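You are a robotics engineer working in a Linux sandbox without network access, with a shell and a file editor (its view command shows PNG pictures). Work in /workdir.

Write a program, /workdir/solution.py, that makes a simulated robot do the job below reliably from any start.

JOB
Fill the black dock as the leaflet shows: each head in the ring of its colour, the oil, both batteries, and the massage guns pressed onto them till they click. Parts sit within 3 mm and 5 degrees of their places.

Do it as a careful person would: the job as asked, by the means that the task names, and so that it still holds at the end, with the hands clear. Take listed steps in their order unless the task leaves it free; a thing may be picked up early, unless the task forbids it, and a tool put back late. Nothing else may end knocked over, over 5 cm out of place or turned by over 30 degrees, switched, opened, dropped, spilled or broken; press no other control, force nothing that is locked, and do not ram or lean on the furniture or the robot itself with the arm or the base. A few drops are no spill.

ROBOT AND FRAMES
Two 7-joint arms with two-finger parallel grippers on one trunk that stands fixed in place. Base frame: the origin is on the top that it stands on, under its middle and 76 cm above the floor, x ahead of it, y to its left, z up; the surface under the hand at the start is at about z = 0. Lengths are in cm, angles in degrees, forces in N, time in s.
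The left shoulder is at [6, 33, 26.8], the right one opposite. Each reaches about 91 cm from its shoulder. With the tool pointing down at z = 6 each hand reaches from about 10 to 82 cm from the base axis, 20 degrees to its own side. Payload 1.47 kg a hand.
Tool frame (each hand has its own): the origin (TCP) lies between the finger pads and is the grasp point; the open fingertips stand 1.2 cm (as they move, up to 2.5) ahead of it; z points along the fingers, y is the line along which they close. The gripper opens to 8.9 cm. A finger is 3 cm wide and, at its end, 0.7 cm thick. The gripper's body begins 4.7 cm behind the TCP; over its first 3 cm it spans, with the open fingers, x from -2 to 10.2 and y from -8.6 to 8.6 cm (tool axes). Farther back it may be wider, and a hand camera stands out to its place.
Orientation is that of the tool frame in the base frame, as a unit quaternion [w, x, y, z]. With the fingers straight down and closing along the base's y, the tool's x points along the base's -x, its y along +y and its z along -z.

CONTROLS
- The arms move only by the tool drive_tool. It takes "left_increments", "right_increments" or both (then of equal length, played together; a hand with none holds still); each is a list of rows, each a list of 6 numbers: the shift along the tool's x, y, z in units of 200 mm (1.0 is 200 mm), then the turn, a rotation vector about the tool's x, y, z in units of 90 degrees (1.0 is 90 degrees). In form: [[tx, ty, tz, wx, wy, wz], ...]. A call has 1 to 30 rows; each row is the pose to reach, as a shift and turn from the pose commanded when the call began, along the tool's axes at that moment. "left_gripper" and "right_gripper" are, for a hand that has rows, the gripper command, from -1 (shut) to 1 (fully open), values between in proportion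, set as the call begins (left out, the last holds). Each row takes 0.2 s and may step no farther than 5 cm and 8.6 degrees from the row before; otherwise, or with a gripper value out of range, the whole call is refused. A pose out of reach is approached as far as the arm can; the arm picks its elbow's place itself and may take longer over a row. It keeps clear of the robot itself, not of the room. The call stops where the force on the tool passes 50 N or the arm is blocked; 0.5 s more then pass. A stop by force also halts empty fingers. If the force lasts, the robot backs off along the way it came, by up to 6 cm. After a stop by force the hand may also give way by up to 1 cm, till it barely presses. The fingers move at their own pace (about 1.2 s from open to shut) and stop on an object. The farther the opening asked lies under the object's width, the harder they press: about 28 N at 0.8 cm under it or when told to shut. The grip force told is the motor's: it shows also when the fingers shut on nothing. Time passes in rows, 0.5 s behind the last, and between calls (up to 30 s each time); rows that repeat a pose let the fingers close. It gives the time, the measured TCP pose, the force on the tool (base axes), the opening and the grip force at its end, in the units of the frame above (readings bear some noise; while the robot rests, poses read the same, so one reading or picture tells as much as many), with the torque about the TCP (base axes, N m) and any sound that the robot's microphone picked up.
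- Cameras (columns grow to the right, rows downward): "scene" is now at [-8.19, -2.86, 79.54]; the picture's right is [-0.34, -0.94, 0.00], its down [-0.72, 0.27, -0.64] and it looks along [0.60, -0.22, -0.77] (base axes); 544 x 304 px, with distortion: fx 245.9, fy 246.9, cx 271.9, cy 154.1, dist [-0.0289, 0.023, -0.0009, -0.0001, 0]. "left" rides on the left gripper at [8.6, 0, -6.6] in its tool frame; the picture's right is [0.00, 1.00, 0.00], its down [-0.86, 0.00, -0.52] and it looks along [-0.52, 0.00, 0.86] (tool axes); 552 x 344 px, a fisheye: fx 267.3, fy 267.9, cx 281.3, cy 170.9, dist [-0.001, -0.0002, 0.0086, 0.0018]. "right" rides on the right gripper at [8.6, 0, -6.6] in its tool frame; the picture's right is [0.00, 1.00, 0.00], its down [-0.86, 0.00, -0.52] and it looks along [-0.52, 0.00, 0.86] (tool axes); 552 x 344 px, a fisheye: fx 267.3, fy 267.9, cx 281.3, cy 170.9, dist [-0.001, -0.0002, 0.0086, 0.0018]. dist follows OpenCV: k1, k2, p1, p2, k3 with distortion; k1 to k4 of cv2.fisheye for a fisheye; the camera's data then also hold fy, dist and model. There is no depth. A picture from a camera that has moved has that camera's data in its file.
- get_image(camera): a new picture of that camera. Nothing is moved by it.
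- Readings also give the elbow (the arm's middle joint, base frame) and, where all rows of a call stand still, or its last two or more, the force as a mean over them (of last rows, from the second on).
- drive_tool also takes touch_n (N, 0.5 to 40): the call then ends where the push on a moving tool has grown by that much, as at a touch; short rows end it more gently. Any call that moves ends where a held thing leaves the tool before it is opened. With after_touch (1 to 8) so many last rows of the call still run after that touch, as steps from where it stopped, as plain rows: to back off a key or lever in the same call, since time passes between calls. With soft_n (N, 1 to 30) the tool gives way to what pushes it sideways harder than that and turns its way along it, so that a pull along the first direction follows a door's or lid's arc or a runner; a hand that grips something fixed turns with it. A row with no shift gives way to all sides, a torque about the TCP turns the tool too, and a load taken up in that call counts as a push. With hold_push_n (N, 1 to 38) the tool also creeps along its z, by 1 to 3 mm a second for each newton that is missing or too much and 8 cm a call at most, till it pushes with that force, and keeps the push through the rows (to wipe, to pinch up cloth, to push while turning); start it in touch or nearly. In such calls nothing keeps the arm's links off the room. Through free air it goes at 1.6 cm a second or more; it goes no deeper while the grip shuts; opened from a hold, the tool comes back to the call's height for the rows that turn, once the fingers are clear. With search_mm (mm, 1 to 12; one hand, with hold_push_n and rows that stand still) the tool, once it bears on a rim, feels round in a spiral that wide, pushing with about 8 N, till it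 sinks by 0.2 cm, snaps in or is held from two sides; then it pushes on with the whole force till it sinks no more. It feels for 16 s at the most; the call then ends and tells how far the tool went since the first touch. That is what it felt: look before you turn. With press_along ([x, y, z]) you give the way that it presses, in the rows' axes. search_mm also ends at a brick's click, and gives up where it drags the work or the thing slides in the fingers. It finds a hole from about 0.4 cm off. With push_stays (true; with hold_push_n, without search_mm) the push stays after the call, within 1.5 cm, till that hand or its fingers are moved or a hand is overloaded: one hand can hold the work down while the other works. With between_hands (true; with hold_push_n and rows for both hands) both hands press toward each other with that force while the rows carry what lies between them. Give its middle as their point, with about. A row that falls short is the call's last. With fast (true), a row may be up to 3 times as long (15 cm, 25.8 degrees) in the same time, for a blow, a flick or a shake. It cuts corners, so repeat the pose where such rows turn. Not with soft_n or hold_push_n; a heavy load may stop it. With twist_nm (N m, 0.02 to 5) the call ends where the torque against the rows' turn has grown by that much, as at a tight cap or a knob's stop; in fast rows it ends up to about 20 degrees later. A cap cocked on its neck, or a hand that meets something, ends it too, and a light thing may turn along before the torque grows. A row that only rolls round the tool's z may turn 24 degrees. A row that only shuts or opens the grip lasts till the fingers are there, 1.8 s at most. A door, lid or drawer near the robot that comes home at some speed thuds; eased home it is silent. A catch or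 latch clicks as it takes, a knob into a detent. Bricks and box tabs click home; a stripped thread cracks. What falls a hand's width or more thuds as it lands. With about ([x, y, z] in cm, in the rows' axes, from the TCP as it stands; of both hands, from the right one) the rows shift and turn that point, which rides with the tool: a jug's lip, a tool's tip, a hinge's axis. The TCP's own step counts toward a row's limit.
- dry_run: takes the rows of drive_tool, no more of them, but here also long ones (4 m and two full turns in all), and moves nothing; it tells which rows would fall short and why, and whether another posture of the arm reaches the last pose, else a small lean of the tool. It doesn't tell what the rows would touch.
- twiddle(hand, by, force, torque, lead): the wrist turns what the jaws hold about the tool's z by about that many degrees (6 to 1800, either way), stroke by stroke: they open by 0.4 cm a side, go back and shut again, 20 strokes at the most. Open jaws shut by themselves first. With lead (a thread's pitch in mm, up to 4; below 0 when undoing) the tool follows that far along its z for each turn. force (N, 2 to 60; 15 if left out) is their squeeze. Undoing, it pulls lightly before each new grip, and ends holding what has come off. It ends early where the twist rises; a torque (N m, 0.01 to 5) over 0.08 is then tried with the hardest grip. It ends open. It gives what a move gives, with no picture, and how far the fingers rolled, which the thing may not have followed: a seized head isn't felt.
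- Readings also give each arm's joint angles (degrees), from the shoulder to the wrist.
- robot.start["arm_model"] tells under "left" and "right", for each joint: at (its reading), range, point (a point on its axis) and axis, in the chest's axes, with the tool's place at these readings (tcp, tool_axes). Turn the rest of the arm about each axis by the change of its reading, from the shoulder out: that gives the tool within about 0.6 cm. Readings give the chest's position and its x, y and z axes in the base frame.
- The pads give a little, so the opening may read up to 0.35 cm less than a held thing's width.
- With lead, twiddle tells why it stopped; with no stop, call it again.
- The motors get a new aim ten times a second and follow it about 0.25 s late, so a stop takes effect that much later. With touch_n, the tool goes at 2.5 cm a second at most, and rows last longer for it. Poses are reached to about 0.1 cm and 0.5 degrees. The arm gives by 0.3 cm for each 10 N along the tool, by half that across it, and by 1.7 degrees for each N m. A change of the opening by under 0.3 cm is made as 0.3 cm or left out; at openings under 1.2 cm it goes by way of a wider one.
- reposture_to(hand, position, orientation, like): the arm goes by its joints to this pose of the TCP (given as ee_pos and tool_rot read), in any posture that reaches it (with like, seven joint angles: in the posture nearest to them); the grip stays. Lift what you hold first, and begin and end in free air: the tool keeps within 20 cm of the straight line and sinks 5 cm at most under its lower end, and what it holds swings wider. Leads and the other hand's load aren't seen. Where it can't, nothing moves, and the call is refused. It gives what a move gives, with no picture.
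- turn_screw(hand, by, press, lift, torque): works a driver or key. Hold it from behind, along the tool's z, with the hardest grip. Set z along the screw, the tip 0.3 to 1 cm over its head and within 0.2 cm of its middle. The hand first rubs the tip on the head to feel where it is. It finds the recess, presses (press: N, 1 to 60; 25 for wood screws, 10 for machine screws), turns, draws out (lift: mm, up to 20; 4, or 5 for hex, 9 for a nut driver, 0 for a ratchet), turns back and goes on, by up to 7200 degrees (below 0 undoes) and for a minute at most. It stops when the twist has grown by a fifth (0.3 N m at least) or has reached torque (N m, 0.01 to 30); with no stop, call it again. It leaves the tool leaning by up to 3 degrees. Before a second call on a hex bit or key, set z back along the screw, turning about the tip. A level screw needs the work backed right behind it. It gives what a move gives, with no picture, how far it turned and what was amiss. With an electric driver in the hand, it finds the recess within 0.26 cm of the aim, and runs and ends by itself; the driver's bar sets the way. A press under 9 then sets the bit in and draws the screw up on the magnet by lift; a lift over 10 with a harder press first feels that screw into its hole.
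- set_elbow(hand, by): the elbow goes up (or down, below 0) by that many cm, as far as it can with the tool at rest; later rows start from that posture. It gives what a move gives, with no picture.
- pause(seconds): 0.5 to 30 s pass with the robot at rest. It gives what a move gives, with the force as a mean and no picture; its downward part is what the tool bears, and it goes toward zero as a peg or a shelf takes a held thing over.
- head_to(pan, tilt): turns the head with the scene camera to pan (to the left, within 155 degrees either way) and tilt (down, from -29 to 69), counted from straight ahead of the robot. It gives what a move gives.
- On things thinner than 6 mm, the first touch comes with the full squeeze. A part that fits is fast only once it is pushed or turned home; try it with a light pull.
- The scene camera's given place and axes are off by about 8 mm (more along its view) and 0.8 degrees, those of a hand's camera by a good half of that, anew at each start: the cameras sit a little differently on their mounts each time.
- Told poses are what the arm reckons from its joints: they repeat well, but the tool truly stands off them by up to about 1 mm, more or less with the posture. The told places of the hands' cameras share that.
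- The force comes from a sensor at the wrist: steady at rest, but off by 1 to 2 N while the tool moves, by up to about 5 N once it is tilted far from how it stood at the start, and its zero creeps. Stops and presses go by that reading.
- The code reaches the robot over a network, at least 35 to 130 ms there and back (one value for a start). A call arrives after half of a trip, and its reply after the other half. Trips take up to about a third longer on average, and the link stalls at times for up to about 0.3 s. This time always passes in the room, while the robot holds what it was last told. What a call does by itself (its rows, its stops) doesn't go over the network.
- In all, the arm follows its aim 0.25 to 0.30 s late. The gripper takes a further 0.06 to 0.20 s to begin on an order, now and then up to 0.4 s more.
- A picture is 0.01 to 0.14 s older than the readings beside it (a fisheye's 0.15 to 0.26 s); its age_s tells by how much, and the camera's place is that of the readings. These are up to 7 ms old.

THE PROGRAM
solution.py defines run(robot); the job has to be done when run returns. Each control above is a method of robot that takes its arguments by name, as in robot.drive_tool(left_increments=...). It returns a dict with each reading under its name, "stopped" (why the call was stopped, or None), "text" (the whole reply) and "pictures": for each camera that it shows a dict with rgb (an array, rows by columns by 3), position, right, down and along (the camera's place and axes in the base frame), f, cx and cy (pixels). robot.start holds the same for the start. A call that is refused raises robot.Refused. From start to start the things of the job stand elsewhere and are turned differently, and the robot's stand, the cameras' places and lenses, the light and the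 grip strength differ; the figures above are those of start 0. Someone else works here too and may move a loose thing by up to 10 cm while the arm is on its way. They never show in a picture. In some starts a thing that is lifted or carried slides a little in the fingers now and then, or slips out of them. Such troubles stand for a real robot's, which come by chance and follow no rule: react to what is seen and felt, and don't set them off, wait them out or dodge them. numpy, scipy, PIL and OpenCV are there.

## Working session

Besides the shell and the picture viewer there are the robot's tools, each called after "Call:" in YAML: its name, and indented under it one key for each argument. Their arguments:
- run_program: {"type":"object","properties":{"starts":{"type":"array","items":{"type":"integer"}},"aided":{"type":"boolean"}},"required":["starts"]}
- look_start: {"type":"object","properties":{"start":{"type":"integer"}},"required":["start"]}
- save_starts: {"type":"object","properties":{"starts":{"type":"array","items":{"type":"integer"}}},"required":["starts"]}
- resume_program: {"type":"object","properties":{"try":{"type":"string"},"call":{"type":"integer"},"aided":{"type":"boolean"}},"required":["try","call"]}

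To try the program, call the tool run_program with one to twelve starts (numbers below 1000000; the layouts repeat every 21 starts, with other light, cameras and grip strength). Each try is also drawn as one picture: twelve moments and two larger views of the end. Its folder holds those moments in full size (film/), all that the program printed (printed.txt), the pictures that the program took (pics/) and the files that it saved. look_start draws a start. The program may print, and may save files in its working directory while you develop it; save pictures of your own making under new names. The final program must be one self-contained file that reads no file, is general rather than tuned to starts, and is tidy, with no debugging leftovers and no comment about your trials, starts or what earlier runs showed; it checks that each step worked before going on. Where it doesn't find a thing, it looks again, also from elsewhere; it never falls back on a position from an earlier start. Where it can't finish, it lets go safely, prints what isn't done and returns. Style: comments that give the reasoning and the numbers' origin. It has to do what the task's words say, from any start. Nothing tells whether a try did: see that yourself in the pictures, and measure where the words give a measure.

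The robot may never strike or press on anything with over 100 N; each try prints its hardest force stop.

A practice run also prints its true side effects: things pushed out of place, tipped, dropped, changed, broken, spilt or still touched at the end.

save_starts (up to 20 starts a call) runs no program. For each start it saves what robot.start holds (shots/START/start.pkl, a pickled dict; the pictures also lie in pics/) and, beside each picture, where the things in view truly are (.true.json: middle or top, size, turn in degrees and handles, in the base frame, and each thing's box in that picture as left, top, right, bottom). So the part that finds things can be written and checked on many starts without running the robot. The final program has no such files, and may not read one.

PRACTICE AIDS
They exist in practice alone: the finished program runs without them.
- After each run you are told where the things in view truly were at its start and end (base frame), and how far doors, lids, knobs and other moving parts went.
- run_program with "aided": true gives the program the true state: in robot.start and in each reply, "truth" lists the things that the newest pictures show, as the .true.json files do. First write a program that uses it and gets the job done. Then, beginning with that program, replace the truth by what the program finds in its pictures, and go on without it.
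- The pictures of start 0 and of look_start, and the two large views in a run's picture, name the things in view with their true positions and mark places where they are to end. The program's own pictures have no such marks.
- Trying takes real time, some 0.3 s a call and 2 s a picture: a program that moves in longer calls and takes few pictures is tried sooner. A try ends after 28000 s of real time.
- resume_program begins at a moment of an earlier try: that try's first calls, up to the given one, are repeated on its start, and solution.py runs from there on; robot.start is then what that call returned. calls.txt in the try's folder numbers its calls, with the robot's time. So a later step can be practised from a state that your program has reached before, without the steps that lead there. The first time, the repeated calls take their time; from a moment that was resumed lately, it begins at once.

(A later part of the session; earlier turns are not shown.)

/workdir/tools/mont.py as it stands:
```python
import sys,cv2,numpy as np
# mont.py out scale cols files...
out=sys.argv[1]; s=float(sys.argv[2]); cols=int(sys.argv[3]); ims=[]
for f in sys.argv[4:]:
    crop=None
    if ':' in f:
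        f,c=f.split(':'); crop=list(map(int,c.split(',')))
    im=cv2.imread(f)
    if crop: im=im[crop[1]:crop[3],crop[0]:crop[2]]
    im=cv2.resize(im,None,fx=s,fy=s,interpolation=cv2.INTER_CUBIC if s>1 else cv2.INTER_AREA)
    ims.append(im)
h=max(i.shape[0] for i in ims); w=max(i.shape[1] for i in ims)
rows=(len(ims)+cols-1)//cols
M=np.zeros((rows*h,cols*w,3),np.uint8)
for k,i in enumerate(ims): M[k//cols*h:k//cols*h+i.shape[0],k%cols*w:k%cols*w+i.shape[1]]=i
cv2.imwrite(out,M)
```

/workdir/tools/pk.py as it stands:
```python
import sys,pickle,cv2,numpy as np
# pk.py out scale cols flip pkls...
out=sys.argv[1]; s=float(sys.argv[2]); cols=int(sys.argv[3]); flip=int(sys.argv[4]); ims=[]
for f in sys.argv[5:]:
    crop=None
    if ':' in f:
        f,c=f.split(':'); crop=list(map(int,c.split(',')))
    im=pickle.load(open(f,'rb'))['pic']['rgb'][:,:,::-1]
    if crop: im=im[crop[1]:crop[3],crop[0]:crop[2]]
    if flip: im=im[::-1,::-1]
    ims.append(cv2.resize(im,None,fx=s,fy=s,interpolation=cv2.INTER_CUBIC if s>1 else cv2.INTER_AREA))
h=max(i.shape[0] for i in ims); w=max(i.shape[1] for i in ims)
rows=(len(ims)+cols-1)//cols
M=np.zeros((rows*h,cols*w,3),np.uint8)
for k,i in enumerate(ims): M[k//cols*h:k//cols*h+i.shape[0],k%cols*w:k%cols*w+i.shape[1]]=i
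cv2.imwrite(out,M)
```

Call:
run_program:
  starts: [2]
  aided: true

```text
start 2: the program ran to its end; ended at 66 s after 56 calls; force stops 0; side effects: none; picture: runs/006_start2/film.png
truly, at the start (base frame, cm): massage gun dock middle [59.1, -20.3, 1.4], turned 86.0 degrees; ball massage head middle [64.7, 0.2, 3.9], turned 92.0 degrees; flat massage head middle [64.2, 16.2, 3.0], turned 92.0 degrees; bullet massage head middle [67.7, -44.6, 3.8], turned 81.0 degrees; fork massage head middle [64.5, 8.2, 3.6], turned 92.0 degrees; wedge massage head middle [65.1, -60.4, 3.6], turned 81.0 degrees; cushion massage head middle [64.7, -51.5, 3.5], turned 58.0 degrees; massage oil bottle middle [59.5, -40.6, 5.4], turned 81.0 degrees; gun battery middle [56.1, -61.3, 4.1], turned 81.0 degrees; gun battery middle [55.4, 18.3, 4.1], turned 92.0 degrees; massage gun middle [57.8, -51.0, 6.0], turned 171.0 degrees; massage gun middle [56.8, 2.7, 3.0], turned 4.0 degrees; right massage gun parts tray middle [59.8, 8.0, 1.0], turned 92.0 degrees; massage gun dock leaflet middle [25.2, -14.5, 13.3], turned 88.0 degrees; left massage gun parts tray middle [61.8, -51.7, 1.0], turned 81.0 degrees; table box left latch middle [36.3, 37.7, 11.9], turned to 148.0 degrees (shut 0.0, open 150.0)
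truly, at the end (base frame, cm): massage gun dock middle [59.1, -20.3, 1.4], turned 86.0 degrees; ball massage head middle [64.7, 0.2, 3.9], turned 92.0 degrees; flat massage head middle [64.2, 16.2, 3.0], turned 92.0 degrees; bullet massage head middle [67.7, -44.6, 3.8], turned 81.0 degrees; fork massage head middle [64.5, 8.2, 3.6], turned 92.0 degrees; wedge massage head middle [65.1, -60.4, 3.6], turned 81.0 degrees; cushion massage head middle [64.7, -51.5, 3.5], turned 58.0 degrees; massage oil bottle middle [59.5, -40.6, 5.4], turned 81.0 degrees; gun battery middle [56.1, -61.3, 4.1], turned 81.0 degrees; gun battery middle [55.4, 18.3, 4.1], turned 92.0 degrees; massage gun middle [57.8, -51.0, 6.0], turned 171.0 degrees; massage gun middle [56.8, 2.7, 3.0], turned 4.0 degrees; right massage gun parts tray middle [59.8, 8.0, 1.0], turned 92.0 degrees; left massage gun parts tray middle [61.8, -51.7, 1.0], turned 81.0 degrees; massage gun dock leaflet middle [25.9, -13.7, 13.3], turned 89.0 degrees; tee shirt middle [16.4, -51.0, 2.2], its own corners (two of the hem, then the upper outer ends) [[-9.1, -39.6, 0.3], [-9.0, -55.9, 0.9], [25.4, -60.5, 3.5], [26.5, -40.3, 4.6]], the middle of its top edge [38.5, -51.4, 0.8], 34% lying open
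truly, parts that move: table box left latch turns from 0 (shut) to 150 (open) degrees: 148 at the start, 148 to 148 on the way, 148 at the end
6, 66.6, 112.8] t 31.0  
move right [ 57.77 -55.38  17.01] -> [57.7, -55.41, 17.08] rot err 0.5 F [-0.1, -0.1, -0.3] T [0.02, -0.02, 0.0] w 8.88 0.1 J [-153.5, -38.9, 114.1, 97.1, 41.2, 71.0, 59.8] t 33.5  
move right [ 63.32 -52.18  16.54] -> [63.31, -52.21, 16.44] rot err 0.5 F [-0.2, -0.1, -0.3] T [0.02, -0.04, 0.0] w 8.88 0.1 J [-153.3, -32.7, 126.8, 101.0, 31.6, 50.6, -7.7] t 36.4  
move right [ 61.5  -60.    13.62] -> [61.53, -59.98, 13.63] rot err 0.4 F [-0.3, 0.2, 0.0] T [-0.04, -0.04, -0.01] w 8.88 0.0 J [-166.8, -34.4, 131.5, 102.1, 46.0, 47.3, -57.2] t 37.9  
move right [ 61.5  -45.    13.62] -> [61.58, -45.03, 13.69] rot err 0.2 F [-0.1, 0.1, 0.1] T [-0.03, -0.03, 0.0] w 8.88 0.1 J [-139.6, -27.7, 122.4, 116.0, 43.4, 39.4, -42.7] t 39.5  
move right [ 60.   -49.7   19.27] -> [59.98, -49.73, 19.16] rot err 0.4 F [-0.2, 0.1, 0.1] T [-0.02, -0.02, -0.01] w 8.88 0.1 J [-159.4, -30.7, 129.4, 92.9, 30.2, 72.4, -127.2] t 42.6  
move right [ 50. -50.  28.] -> [49.98, -49.92, 28.02] rot err 0.6 F [0.1, 0.3, -0.1] T [-0.02, -0.01, 0.01] w 8.88 0.0 J [-117.1, -30.4, 80.2, 108.2, 30.7, 79.3, -4.3] t 46.7  
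move left [60.77  8.   21.32] -> [60.73, 8.07, 21.53] rot err 0.1 F [0.2, 0.1, -0.1] T [-0.02, 0.02, 0.01] w 8.88 0.0 J [19.0, 54.2, 6.2, 36.6, 3.4, 108.7, -156.0] t 49.4  
move left [58.32  4.   13.66] -> [58.29, 3.92, 13.54] rot err 0.2 F [0.4, 0.2, 0.0] T [-0.02, 0.05, 0.01] w 8.88 0.1 J [22.6, 38.5, 6.6, 76.6, 1.1, 75.1, -152.2] t 51.5  
move left [53.37 16.   16.66] -> [53.36, 16.11, 16.61] rot err 0.3 F [0.1, 0.4, -0.5] T [-0.04, 0.02, 0.0] w 8.88 0.1 J [16.9, 4.9, 3.7, 124.4, -4.8, 42.4, -156.2] t 52.9  
move left [58.79  3.42 13.65] -> [58.87, 3.43, 13.57] rot err 0.4 F [0.4, 0.3, -0.3] T [-0.05, 0.06, 0.0] w 8.88 0.1 J [28.1, 30.6, -1.2, 90.9, 8.1, 58.1, -86.8] t 55.5  
move left [62.72  8.16 14.66] -> [62.65, 8.16, 14.67] rot err 0.4 F [0.2, 0.1, 0.0] T [-0.01, 0.02, 0.0] w 8.88 0.1 J [39.2, 26.5, -18.3, 99.9, 13.3, 44.3, -15.6] t 59.0  
move left [61.24 12.   12.66] -> [61.26, 11.97, 12.7] rot err 0.2 F [0.3, -0.1, 0.0] T [0.01, 0.02, 0.01] w 8.88 0.1 J [49.1, 23.3, -28.6, 112.5, 8.2, 32.3, 17.6] t 60.7  
move left [61.24  2.   12.66] -> [61.25, 2.03, 12.64] rot err 0.3 F [0.4, -0.1, 0.0] T [0.02, 0.05, 0.0] w 8.88 0.1 J [54.2, 31.2, -26.4, 100.2, 7.2, 38.0, 27.9] t 62.0  
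move left [60.    7.46 16.46] -> [59.99, 7.47, 16.39] rot err 0.4 F [0.3, 0.3, -0.3] T [-0.04, 0.04, 0.0] w 8.88 0.0 J [59.8, 37.1, -43.8, 86.4, 20.6, 68.4, 103.6] t 65.9
```

```bash
cd /workdir; cut -c1-220 runs/006_start2/printed.txt | head -16; python3 tools/pk.py v/a.png 1.5 2 0 runs/006_start2/p_d{0,1,3,6}.pkl runs/006_start2/p_r{0,1}.pkl; python3 tools/pk.py v/b.png 1.6 2 0  runs/006_start2/p_r{2,3,4,5,6,7}.pkl;  python3 tools/pk.py v/c.png 1.6 2 0  runs/006_start2/p_l{1,2,3,4,5,7}.pkl
```

```text
move left [45. 25. 33.] -> [45.07, 24.98, 33.01] rot err 0.1 F [0.0, -0.1, 0.1] T [0.02, -0.01, 0.0] w 8.88 0.1 J [11.5, -15.7, 0.1, 116.4, 0.0, 79.2, -168.5] t 2.6  
move right [ 45. -35.  33.] -> [45.03, -35.0, 33.02] rot err 0.1 F [-0.1, 0.2, 0.1] T [-0.02, -0.02, -0.01] w 8.88 0.0 J [-54.4, -24.5, 41.6, 117.1, 16.0, 82.0, 162.3] t 3.8  
move right [ 59.87 -20.3   21.12] -> [59.91, -20.27, 21.16] rot err 0.3 F [0.0, 0.0, 0.4] T [0.01, -0.02, 0.02] w 8.88 0.1 J [-138.1, -48.7, 124.1, 64.1, 36.2, 105.7, 173.0] t 5.9  
move right [ 60.92 -20.3   15.21] -> [60.86, -20.38, 15.25] rot err 0.4 F [0.4, -0.1, 0.3] T [0.03, 0.03, 0.02] w 8.88 0.1 J [-139.0, -52.6, 126.9, 67.0, 37.6, 99.6, 172.6] t 7.0  
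move right [ 58.15 -19.86  17.22] -> [60.91, -20.34, 15.53] rot err 26.5 F [0.2, -0.8, 0.5] T [0.11, 0.01, -0.05] w 8.88 0.0 J [-134.3, -58.8, 113.7, 66.5, 47.9, 104.4, 168.0] t 8.2 stopped in row 1 (right hand): the arm
move right [ 58.11 -21.29  18.16] -> [58.12, -21.38, 18.15] rot err 0.2 F [0.4, 0.2, 0.5] T [-0.01, 0.04, -0.01] w 8.88 0.1 J [-112.3, -46.1, 106.7, 92.6, 35.8, 82.3, 124.1] t 10.1  
move right [ 59.1  -20.09  17.25] -> [59.11, -19.93, 17.27] rot err 0.4 F [-0.2, 0.1, -0.2] T [-0.03, -0.03, 0.01] w 8.88 0.1 J [-107.3, -42.8, 110.8, 97.4, 25.5, 69.7, 89.0] t 12.0  
move right [ 58.95 -20.15  17.25] -> [58.9, -20.2, 17.18] rot err 0.1 F [0.0, 0.3, 0.0] T [-0.05, 0.0, 0.0] w 8.88 0.1 J [-100.7, -28.6, 112.3, 113.5, 16.5, 47.7, 50.7] t 13.9  
move right [ 57.63 -20.3   17.18] -> [57.62, -20.32, 17.26] rot err 0.2 F [-0.1, 0.2, -0.2] T [-0.05, -0.02, -0.01] w 8.88 0.3 J [-99.9, -9.4, 114.6, 129.7, 5.6, 25.9, 11.9] t 15.8  
move right [ 58.16 -21.42  17.18] -> [58.24, -21.39, 17.18] rot err 0.1 F [0.4, 0.3, 0.2] T [-0.06, 0.04, 0.01] w 8.88 0.1 J [-123.0, -10.6, 130.3, 123.0, 35.9, 39.0, -67.1] t 17.9  
move right [ 60.73 -21.93  17.07] -> [60.71, -21.99, 16.97] rot err 0.5 F [0.5, 0.3, -0.2] T [-0.06, 0.06, 0.0] w 8.88 0.1 J [-113.7, -33.5, 116.4, 103.5, 29.1, 60.0, 38.2] t 21.1  
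move right [ 60.14 -19.26  17.18] -> [60.09, -19.21, 17.2] rot err 0.5 F [0.2, 0.5, -0.4] T [-0.07, 0.05, 0.01] w 8.88 0.1 J [-121.6, -58.9, 107.6, 72.4, 38.3, 97.3, 127.1] t 24.4  
move right [ 50. -45.  26.] -> [49.94, -44.99, 26.08] rot err 0.3 F [-0.4, -0.2, -0.3] T [0.03, -0.06, 0.01] w 8.88 0.0 J [-111.3, -42.6, 75.1, 112.8, 41.4, 82.8, 132.7] t 26.5  
move right [ 60.77 -52.    21.32] -> [60.79, -51.94, 21.21] rot err 0.7 F [0.2, -0.3, 0.3] T [0.06, 0.0, 0.0] w 8.88 0.1 J [-170.2, -60.3, 113.1, 49.2, 40.0, 111.4, 142.6] t 27.9  
move right [ 53.37 -44.    16.66] -> [53.41, -44.1, 16.69] rot err 0.7 F [0.3, -0.3, -0.6] T [0.05, 0.03, 0.02] w 8.88 0.1 J [-111.8, -44.4, 86.4, 124.1, 56.4, 62.5, 127.8] t 29.5  
move right [ 53.37 -62.    16.66] -> [53.53, -61.93, 16.53] rot err 0.6 F [0.2, -0.1, -0.2] T [0.02, 0.0, 0.01] w 8.88 0.0 J [-150.5, -43.5, 102.0, 106.7, 54.6, 66.6, 112.8] t 31.0  
```

View /workdir/v/a.png

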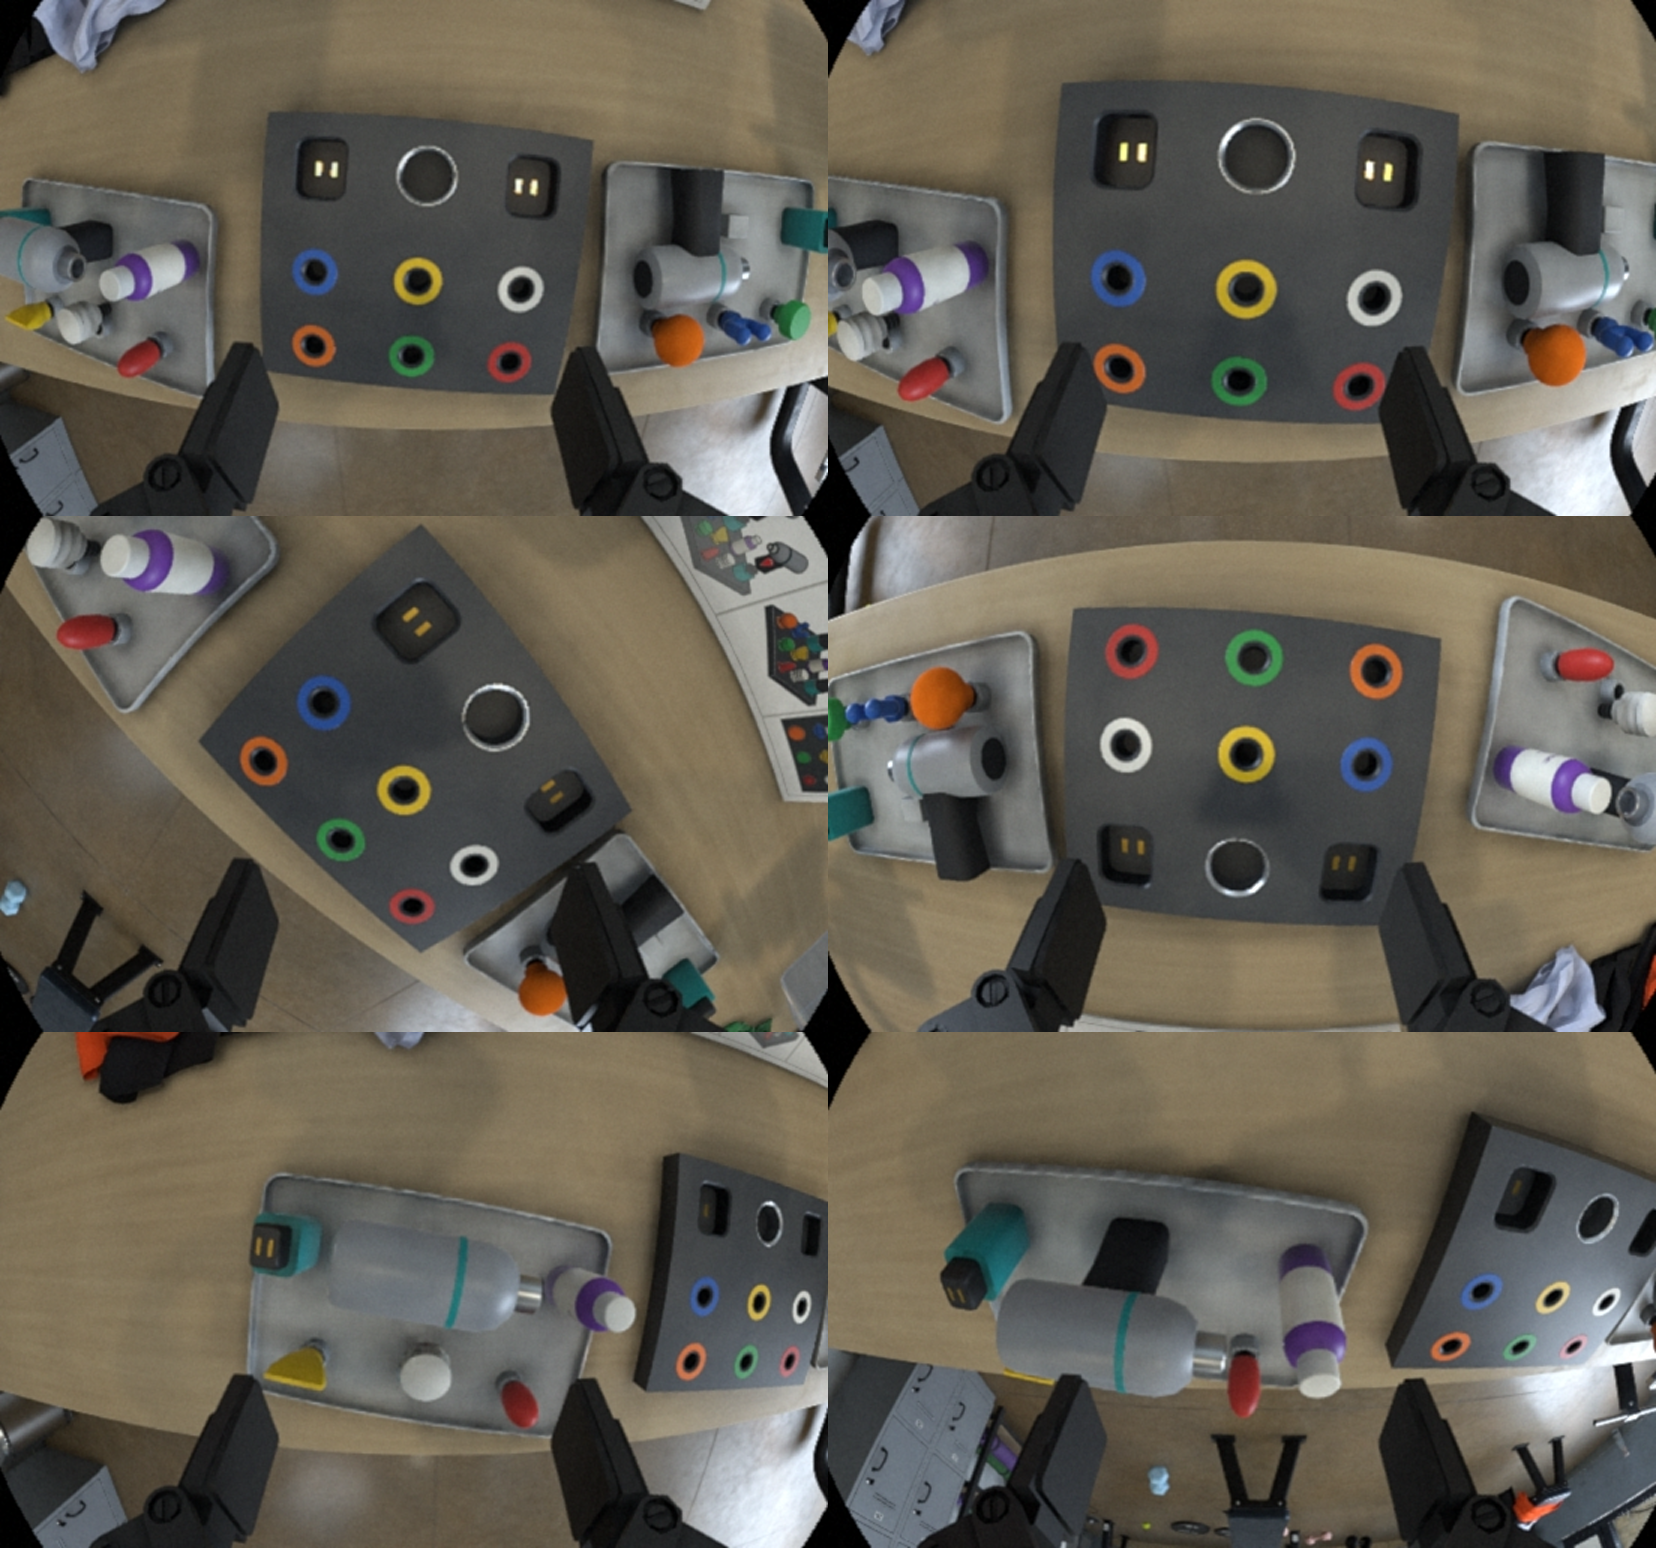

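View /workdir/v/b.png

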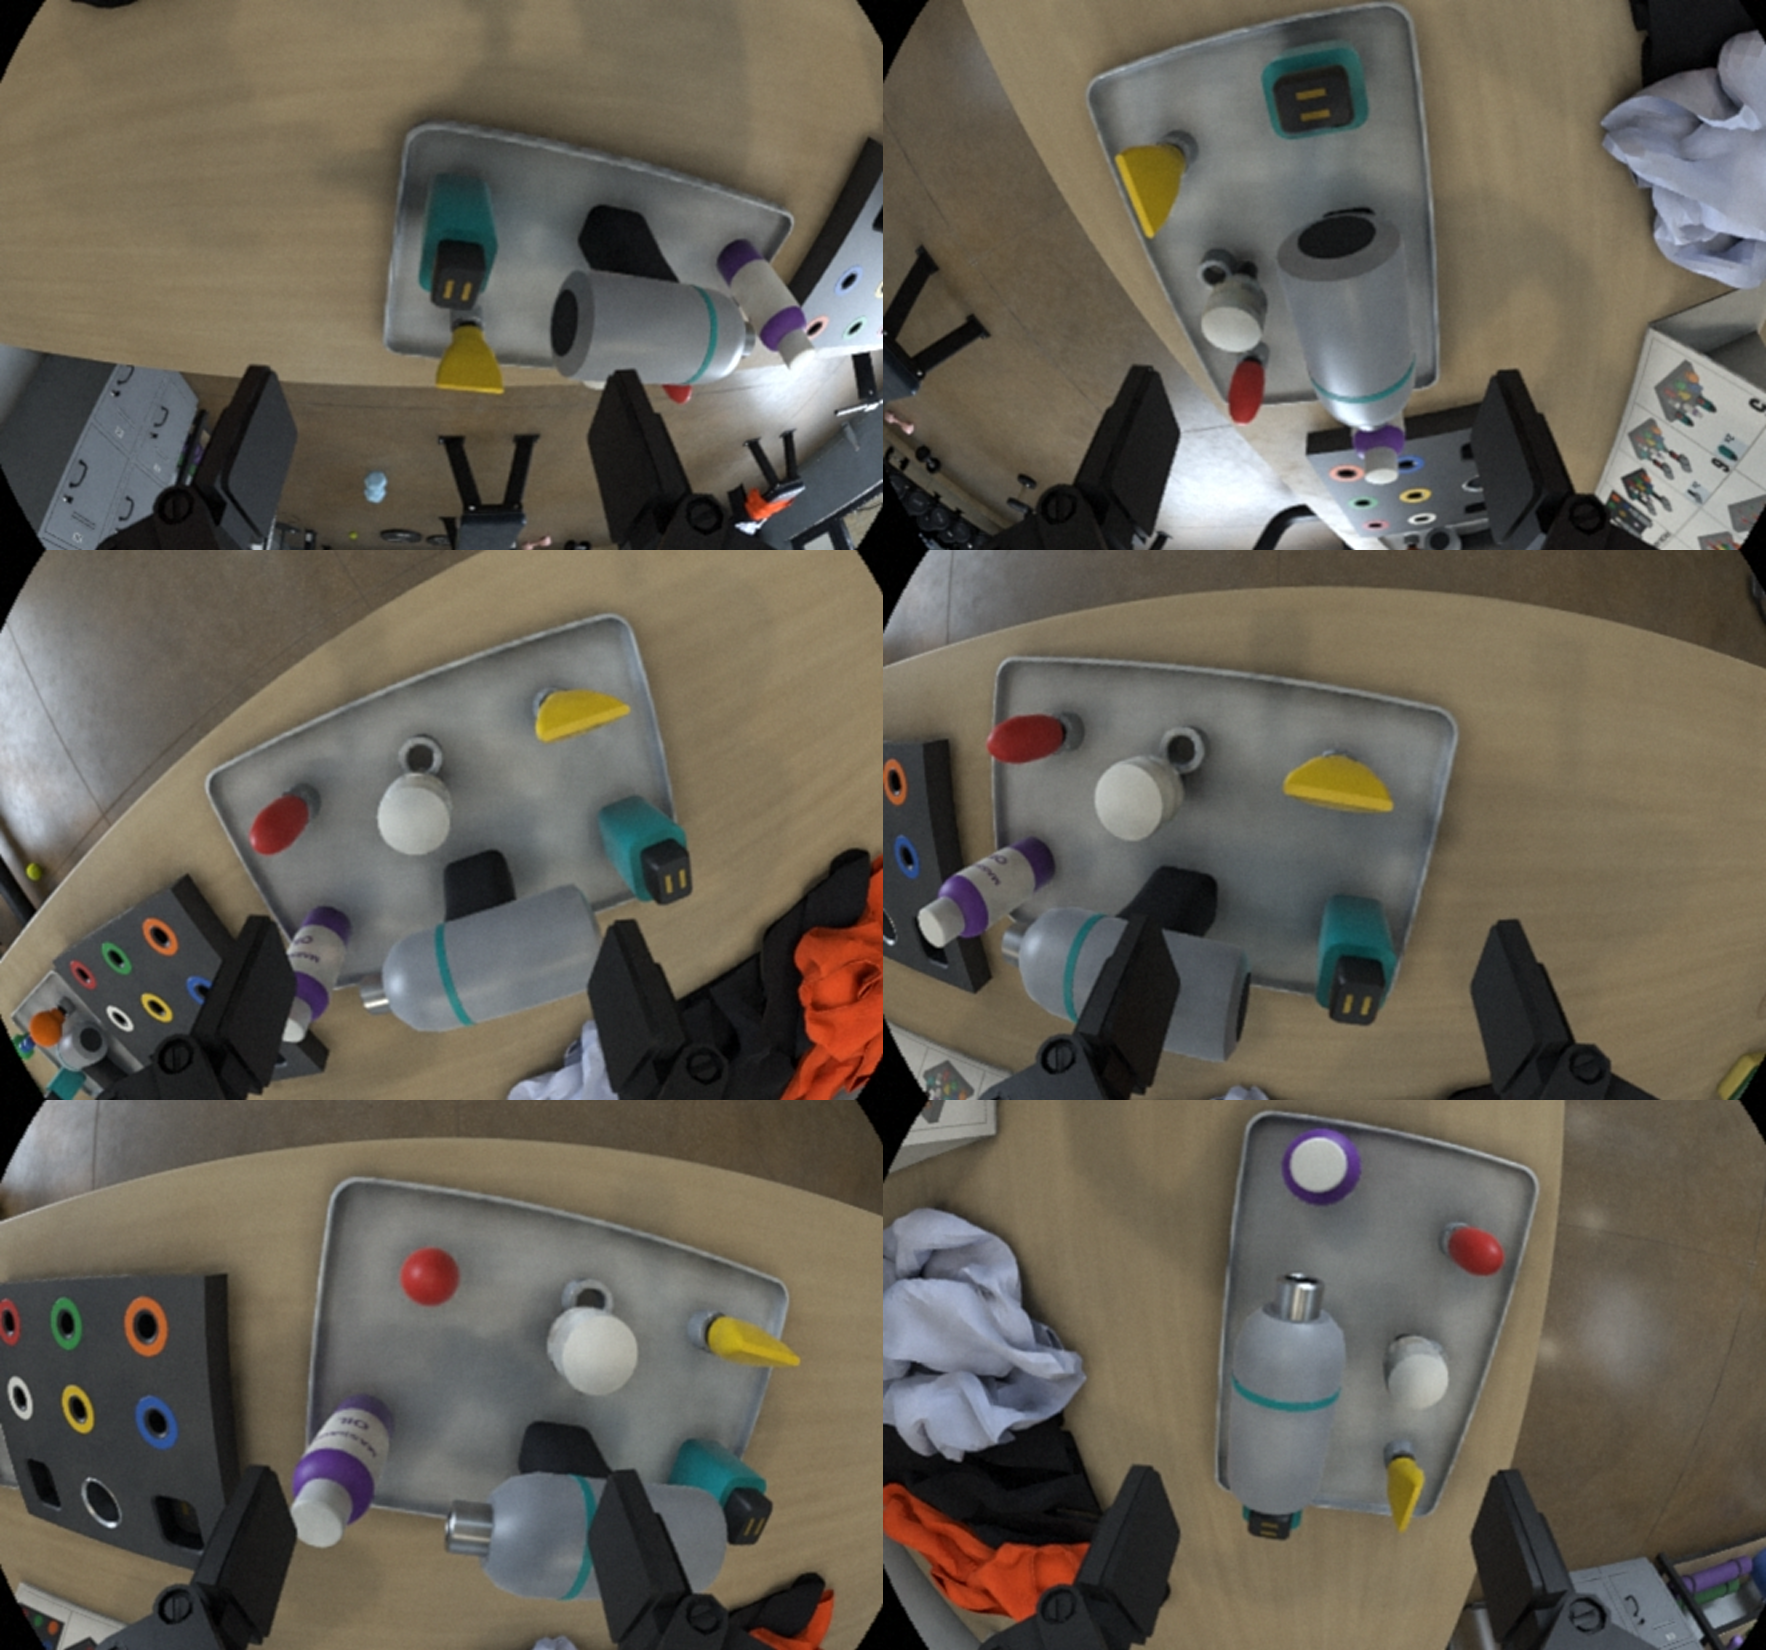

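View /workdir/v/c.png

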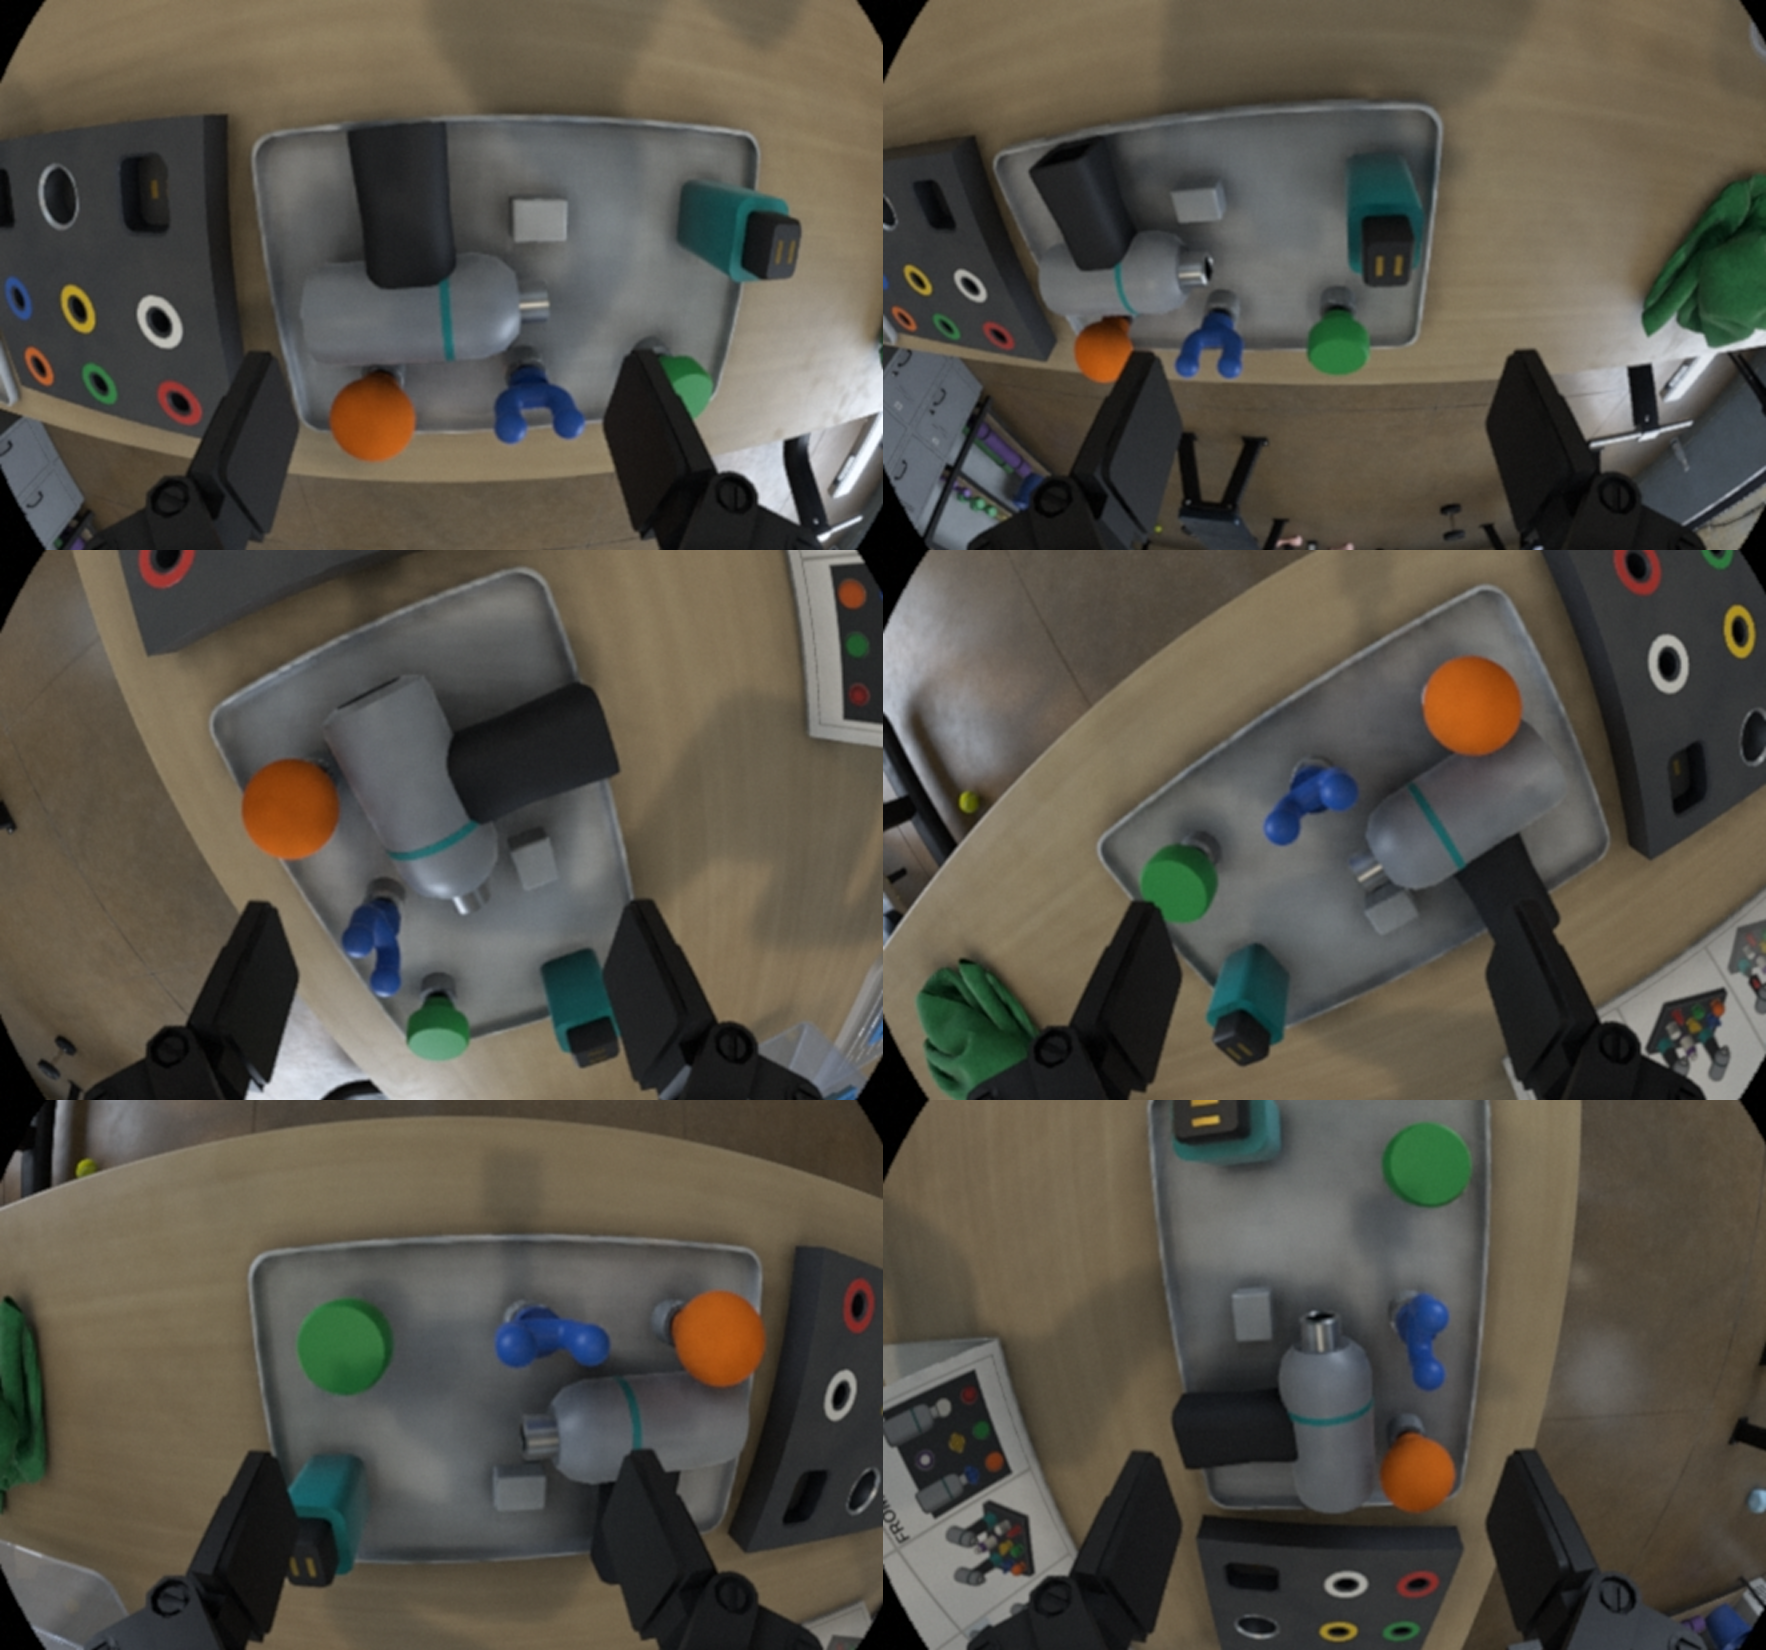

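```bash
cd /workdir; grep stopped runs/006_start2/printed.txt | cut -c200-; head -12 runs/006_start2/calls.txt | cut -c1-250; ls runs/006_start2/film; python3 tools/mont.py v/a.png 1.5 2 runs/006_start2/film/{02,03,05,07}*.*
```

```text
(right hand): the arm was blocked (upper arm on something outside); the commanded pose is now the measured one 
1 2.6 s drive_tool
2 3.8 s drive_tool
3 5.9 s drive_tool
4 5.9 s get_image
5 7.0 s drive_tool
6 7.1 s get_image
7 8.2 s drive_tool
8 8.3 s get_image
9 10.1 s drive_tool
10 10.2 s get_image
11 12.0 s drive_tool
12 12.1 s get_image
00_0s.png
01_6s.png
02_12s.png
03_18s.png
04_24s.png
05_29s.png
06_43s.png
07_49s.png
08_56s.png
09_61s.png
10_66s.png
11_66s.png
```

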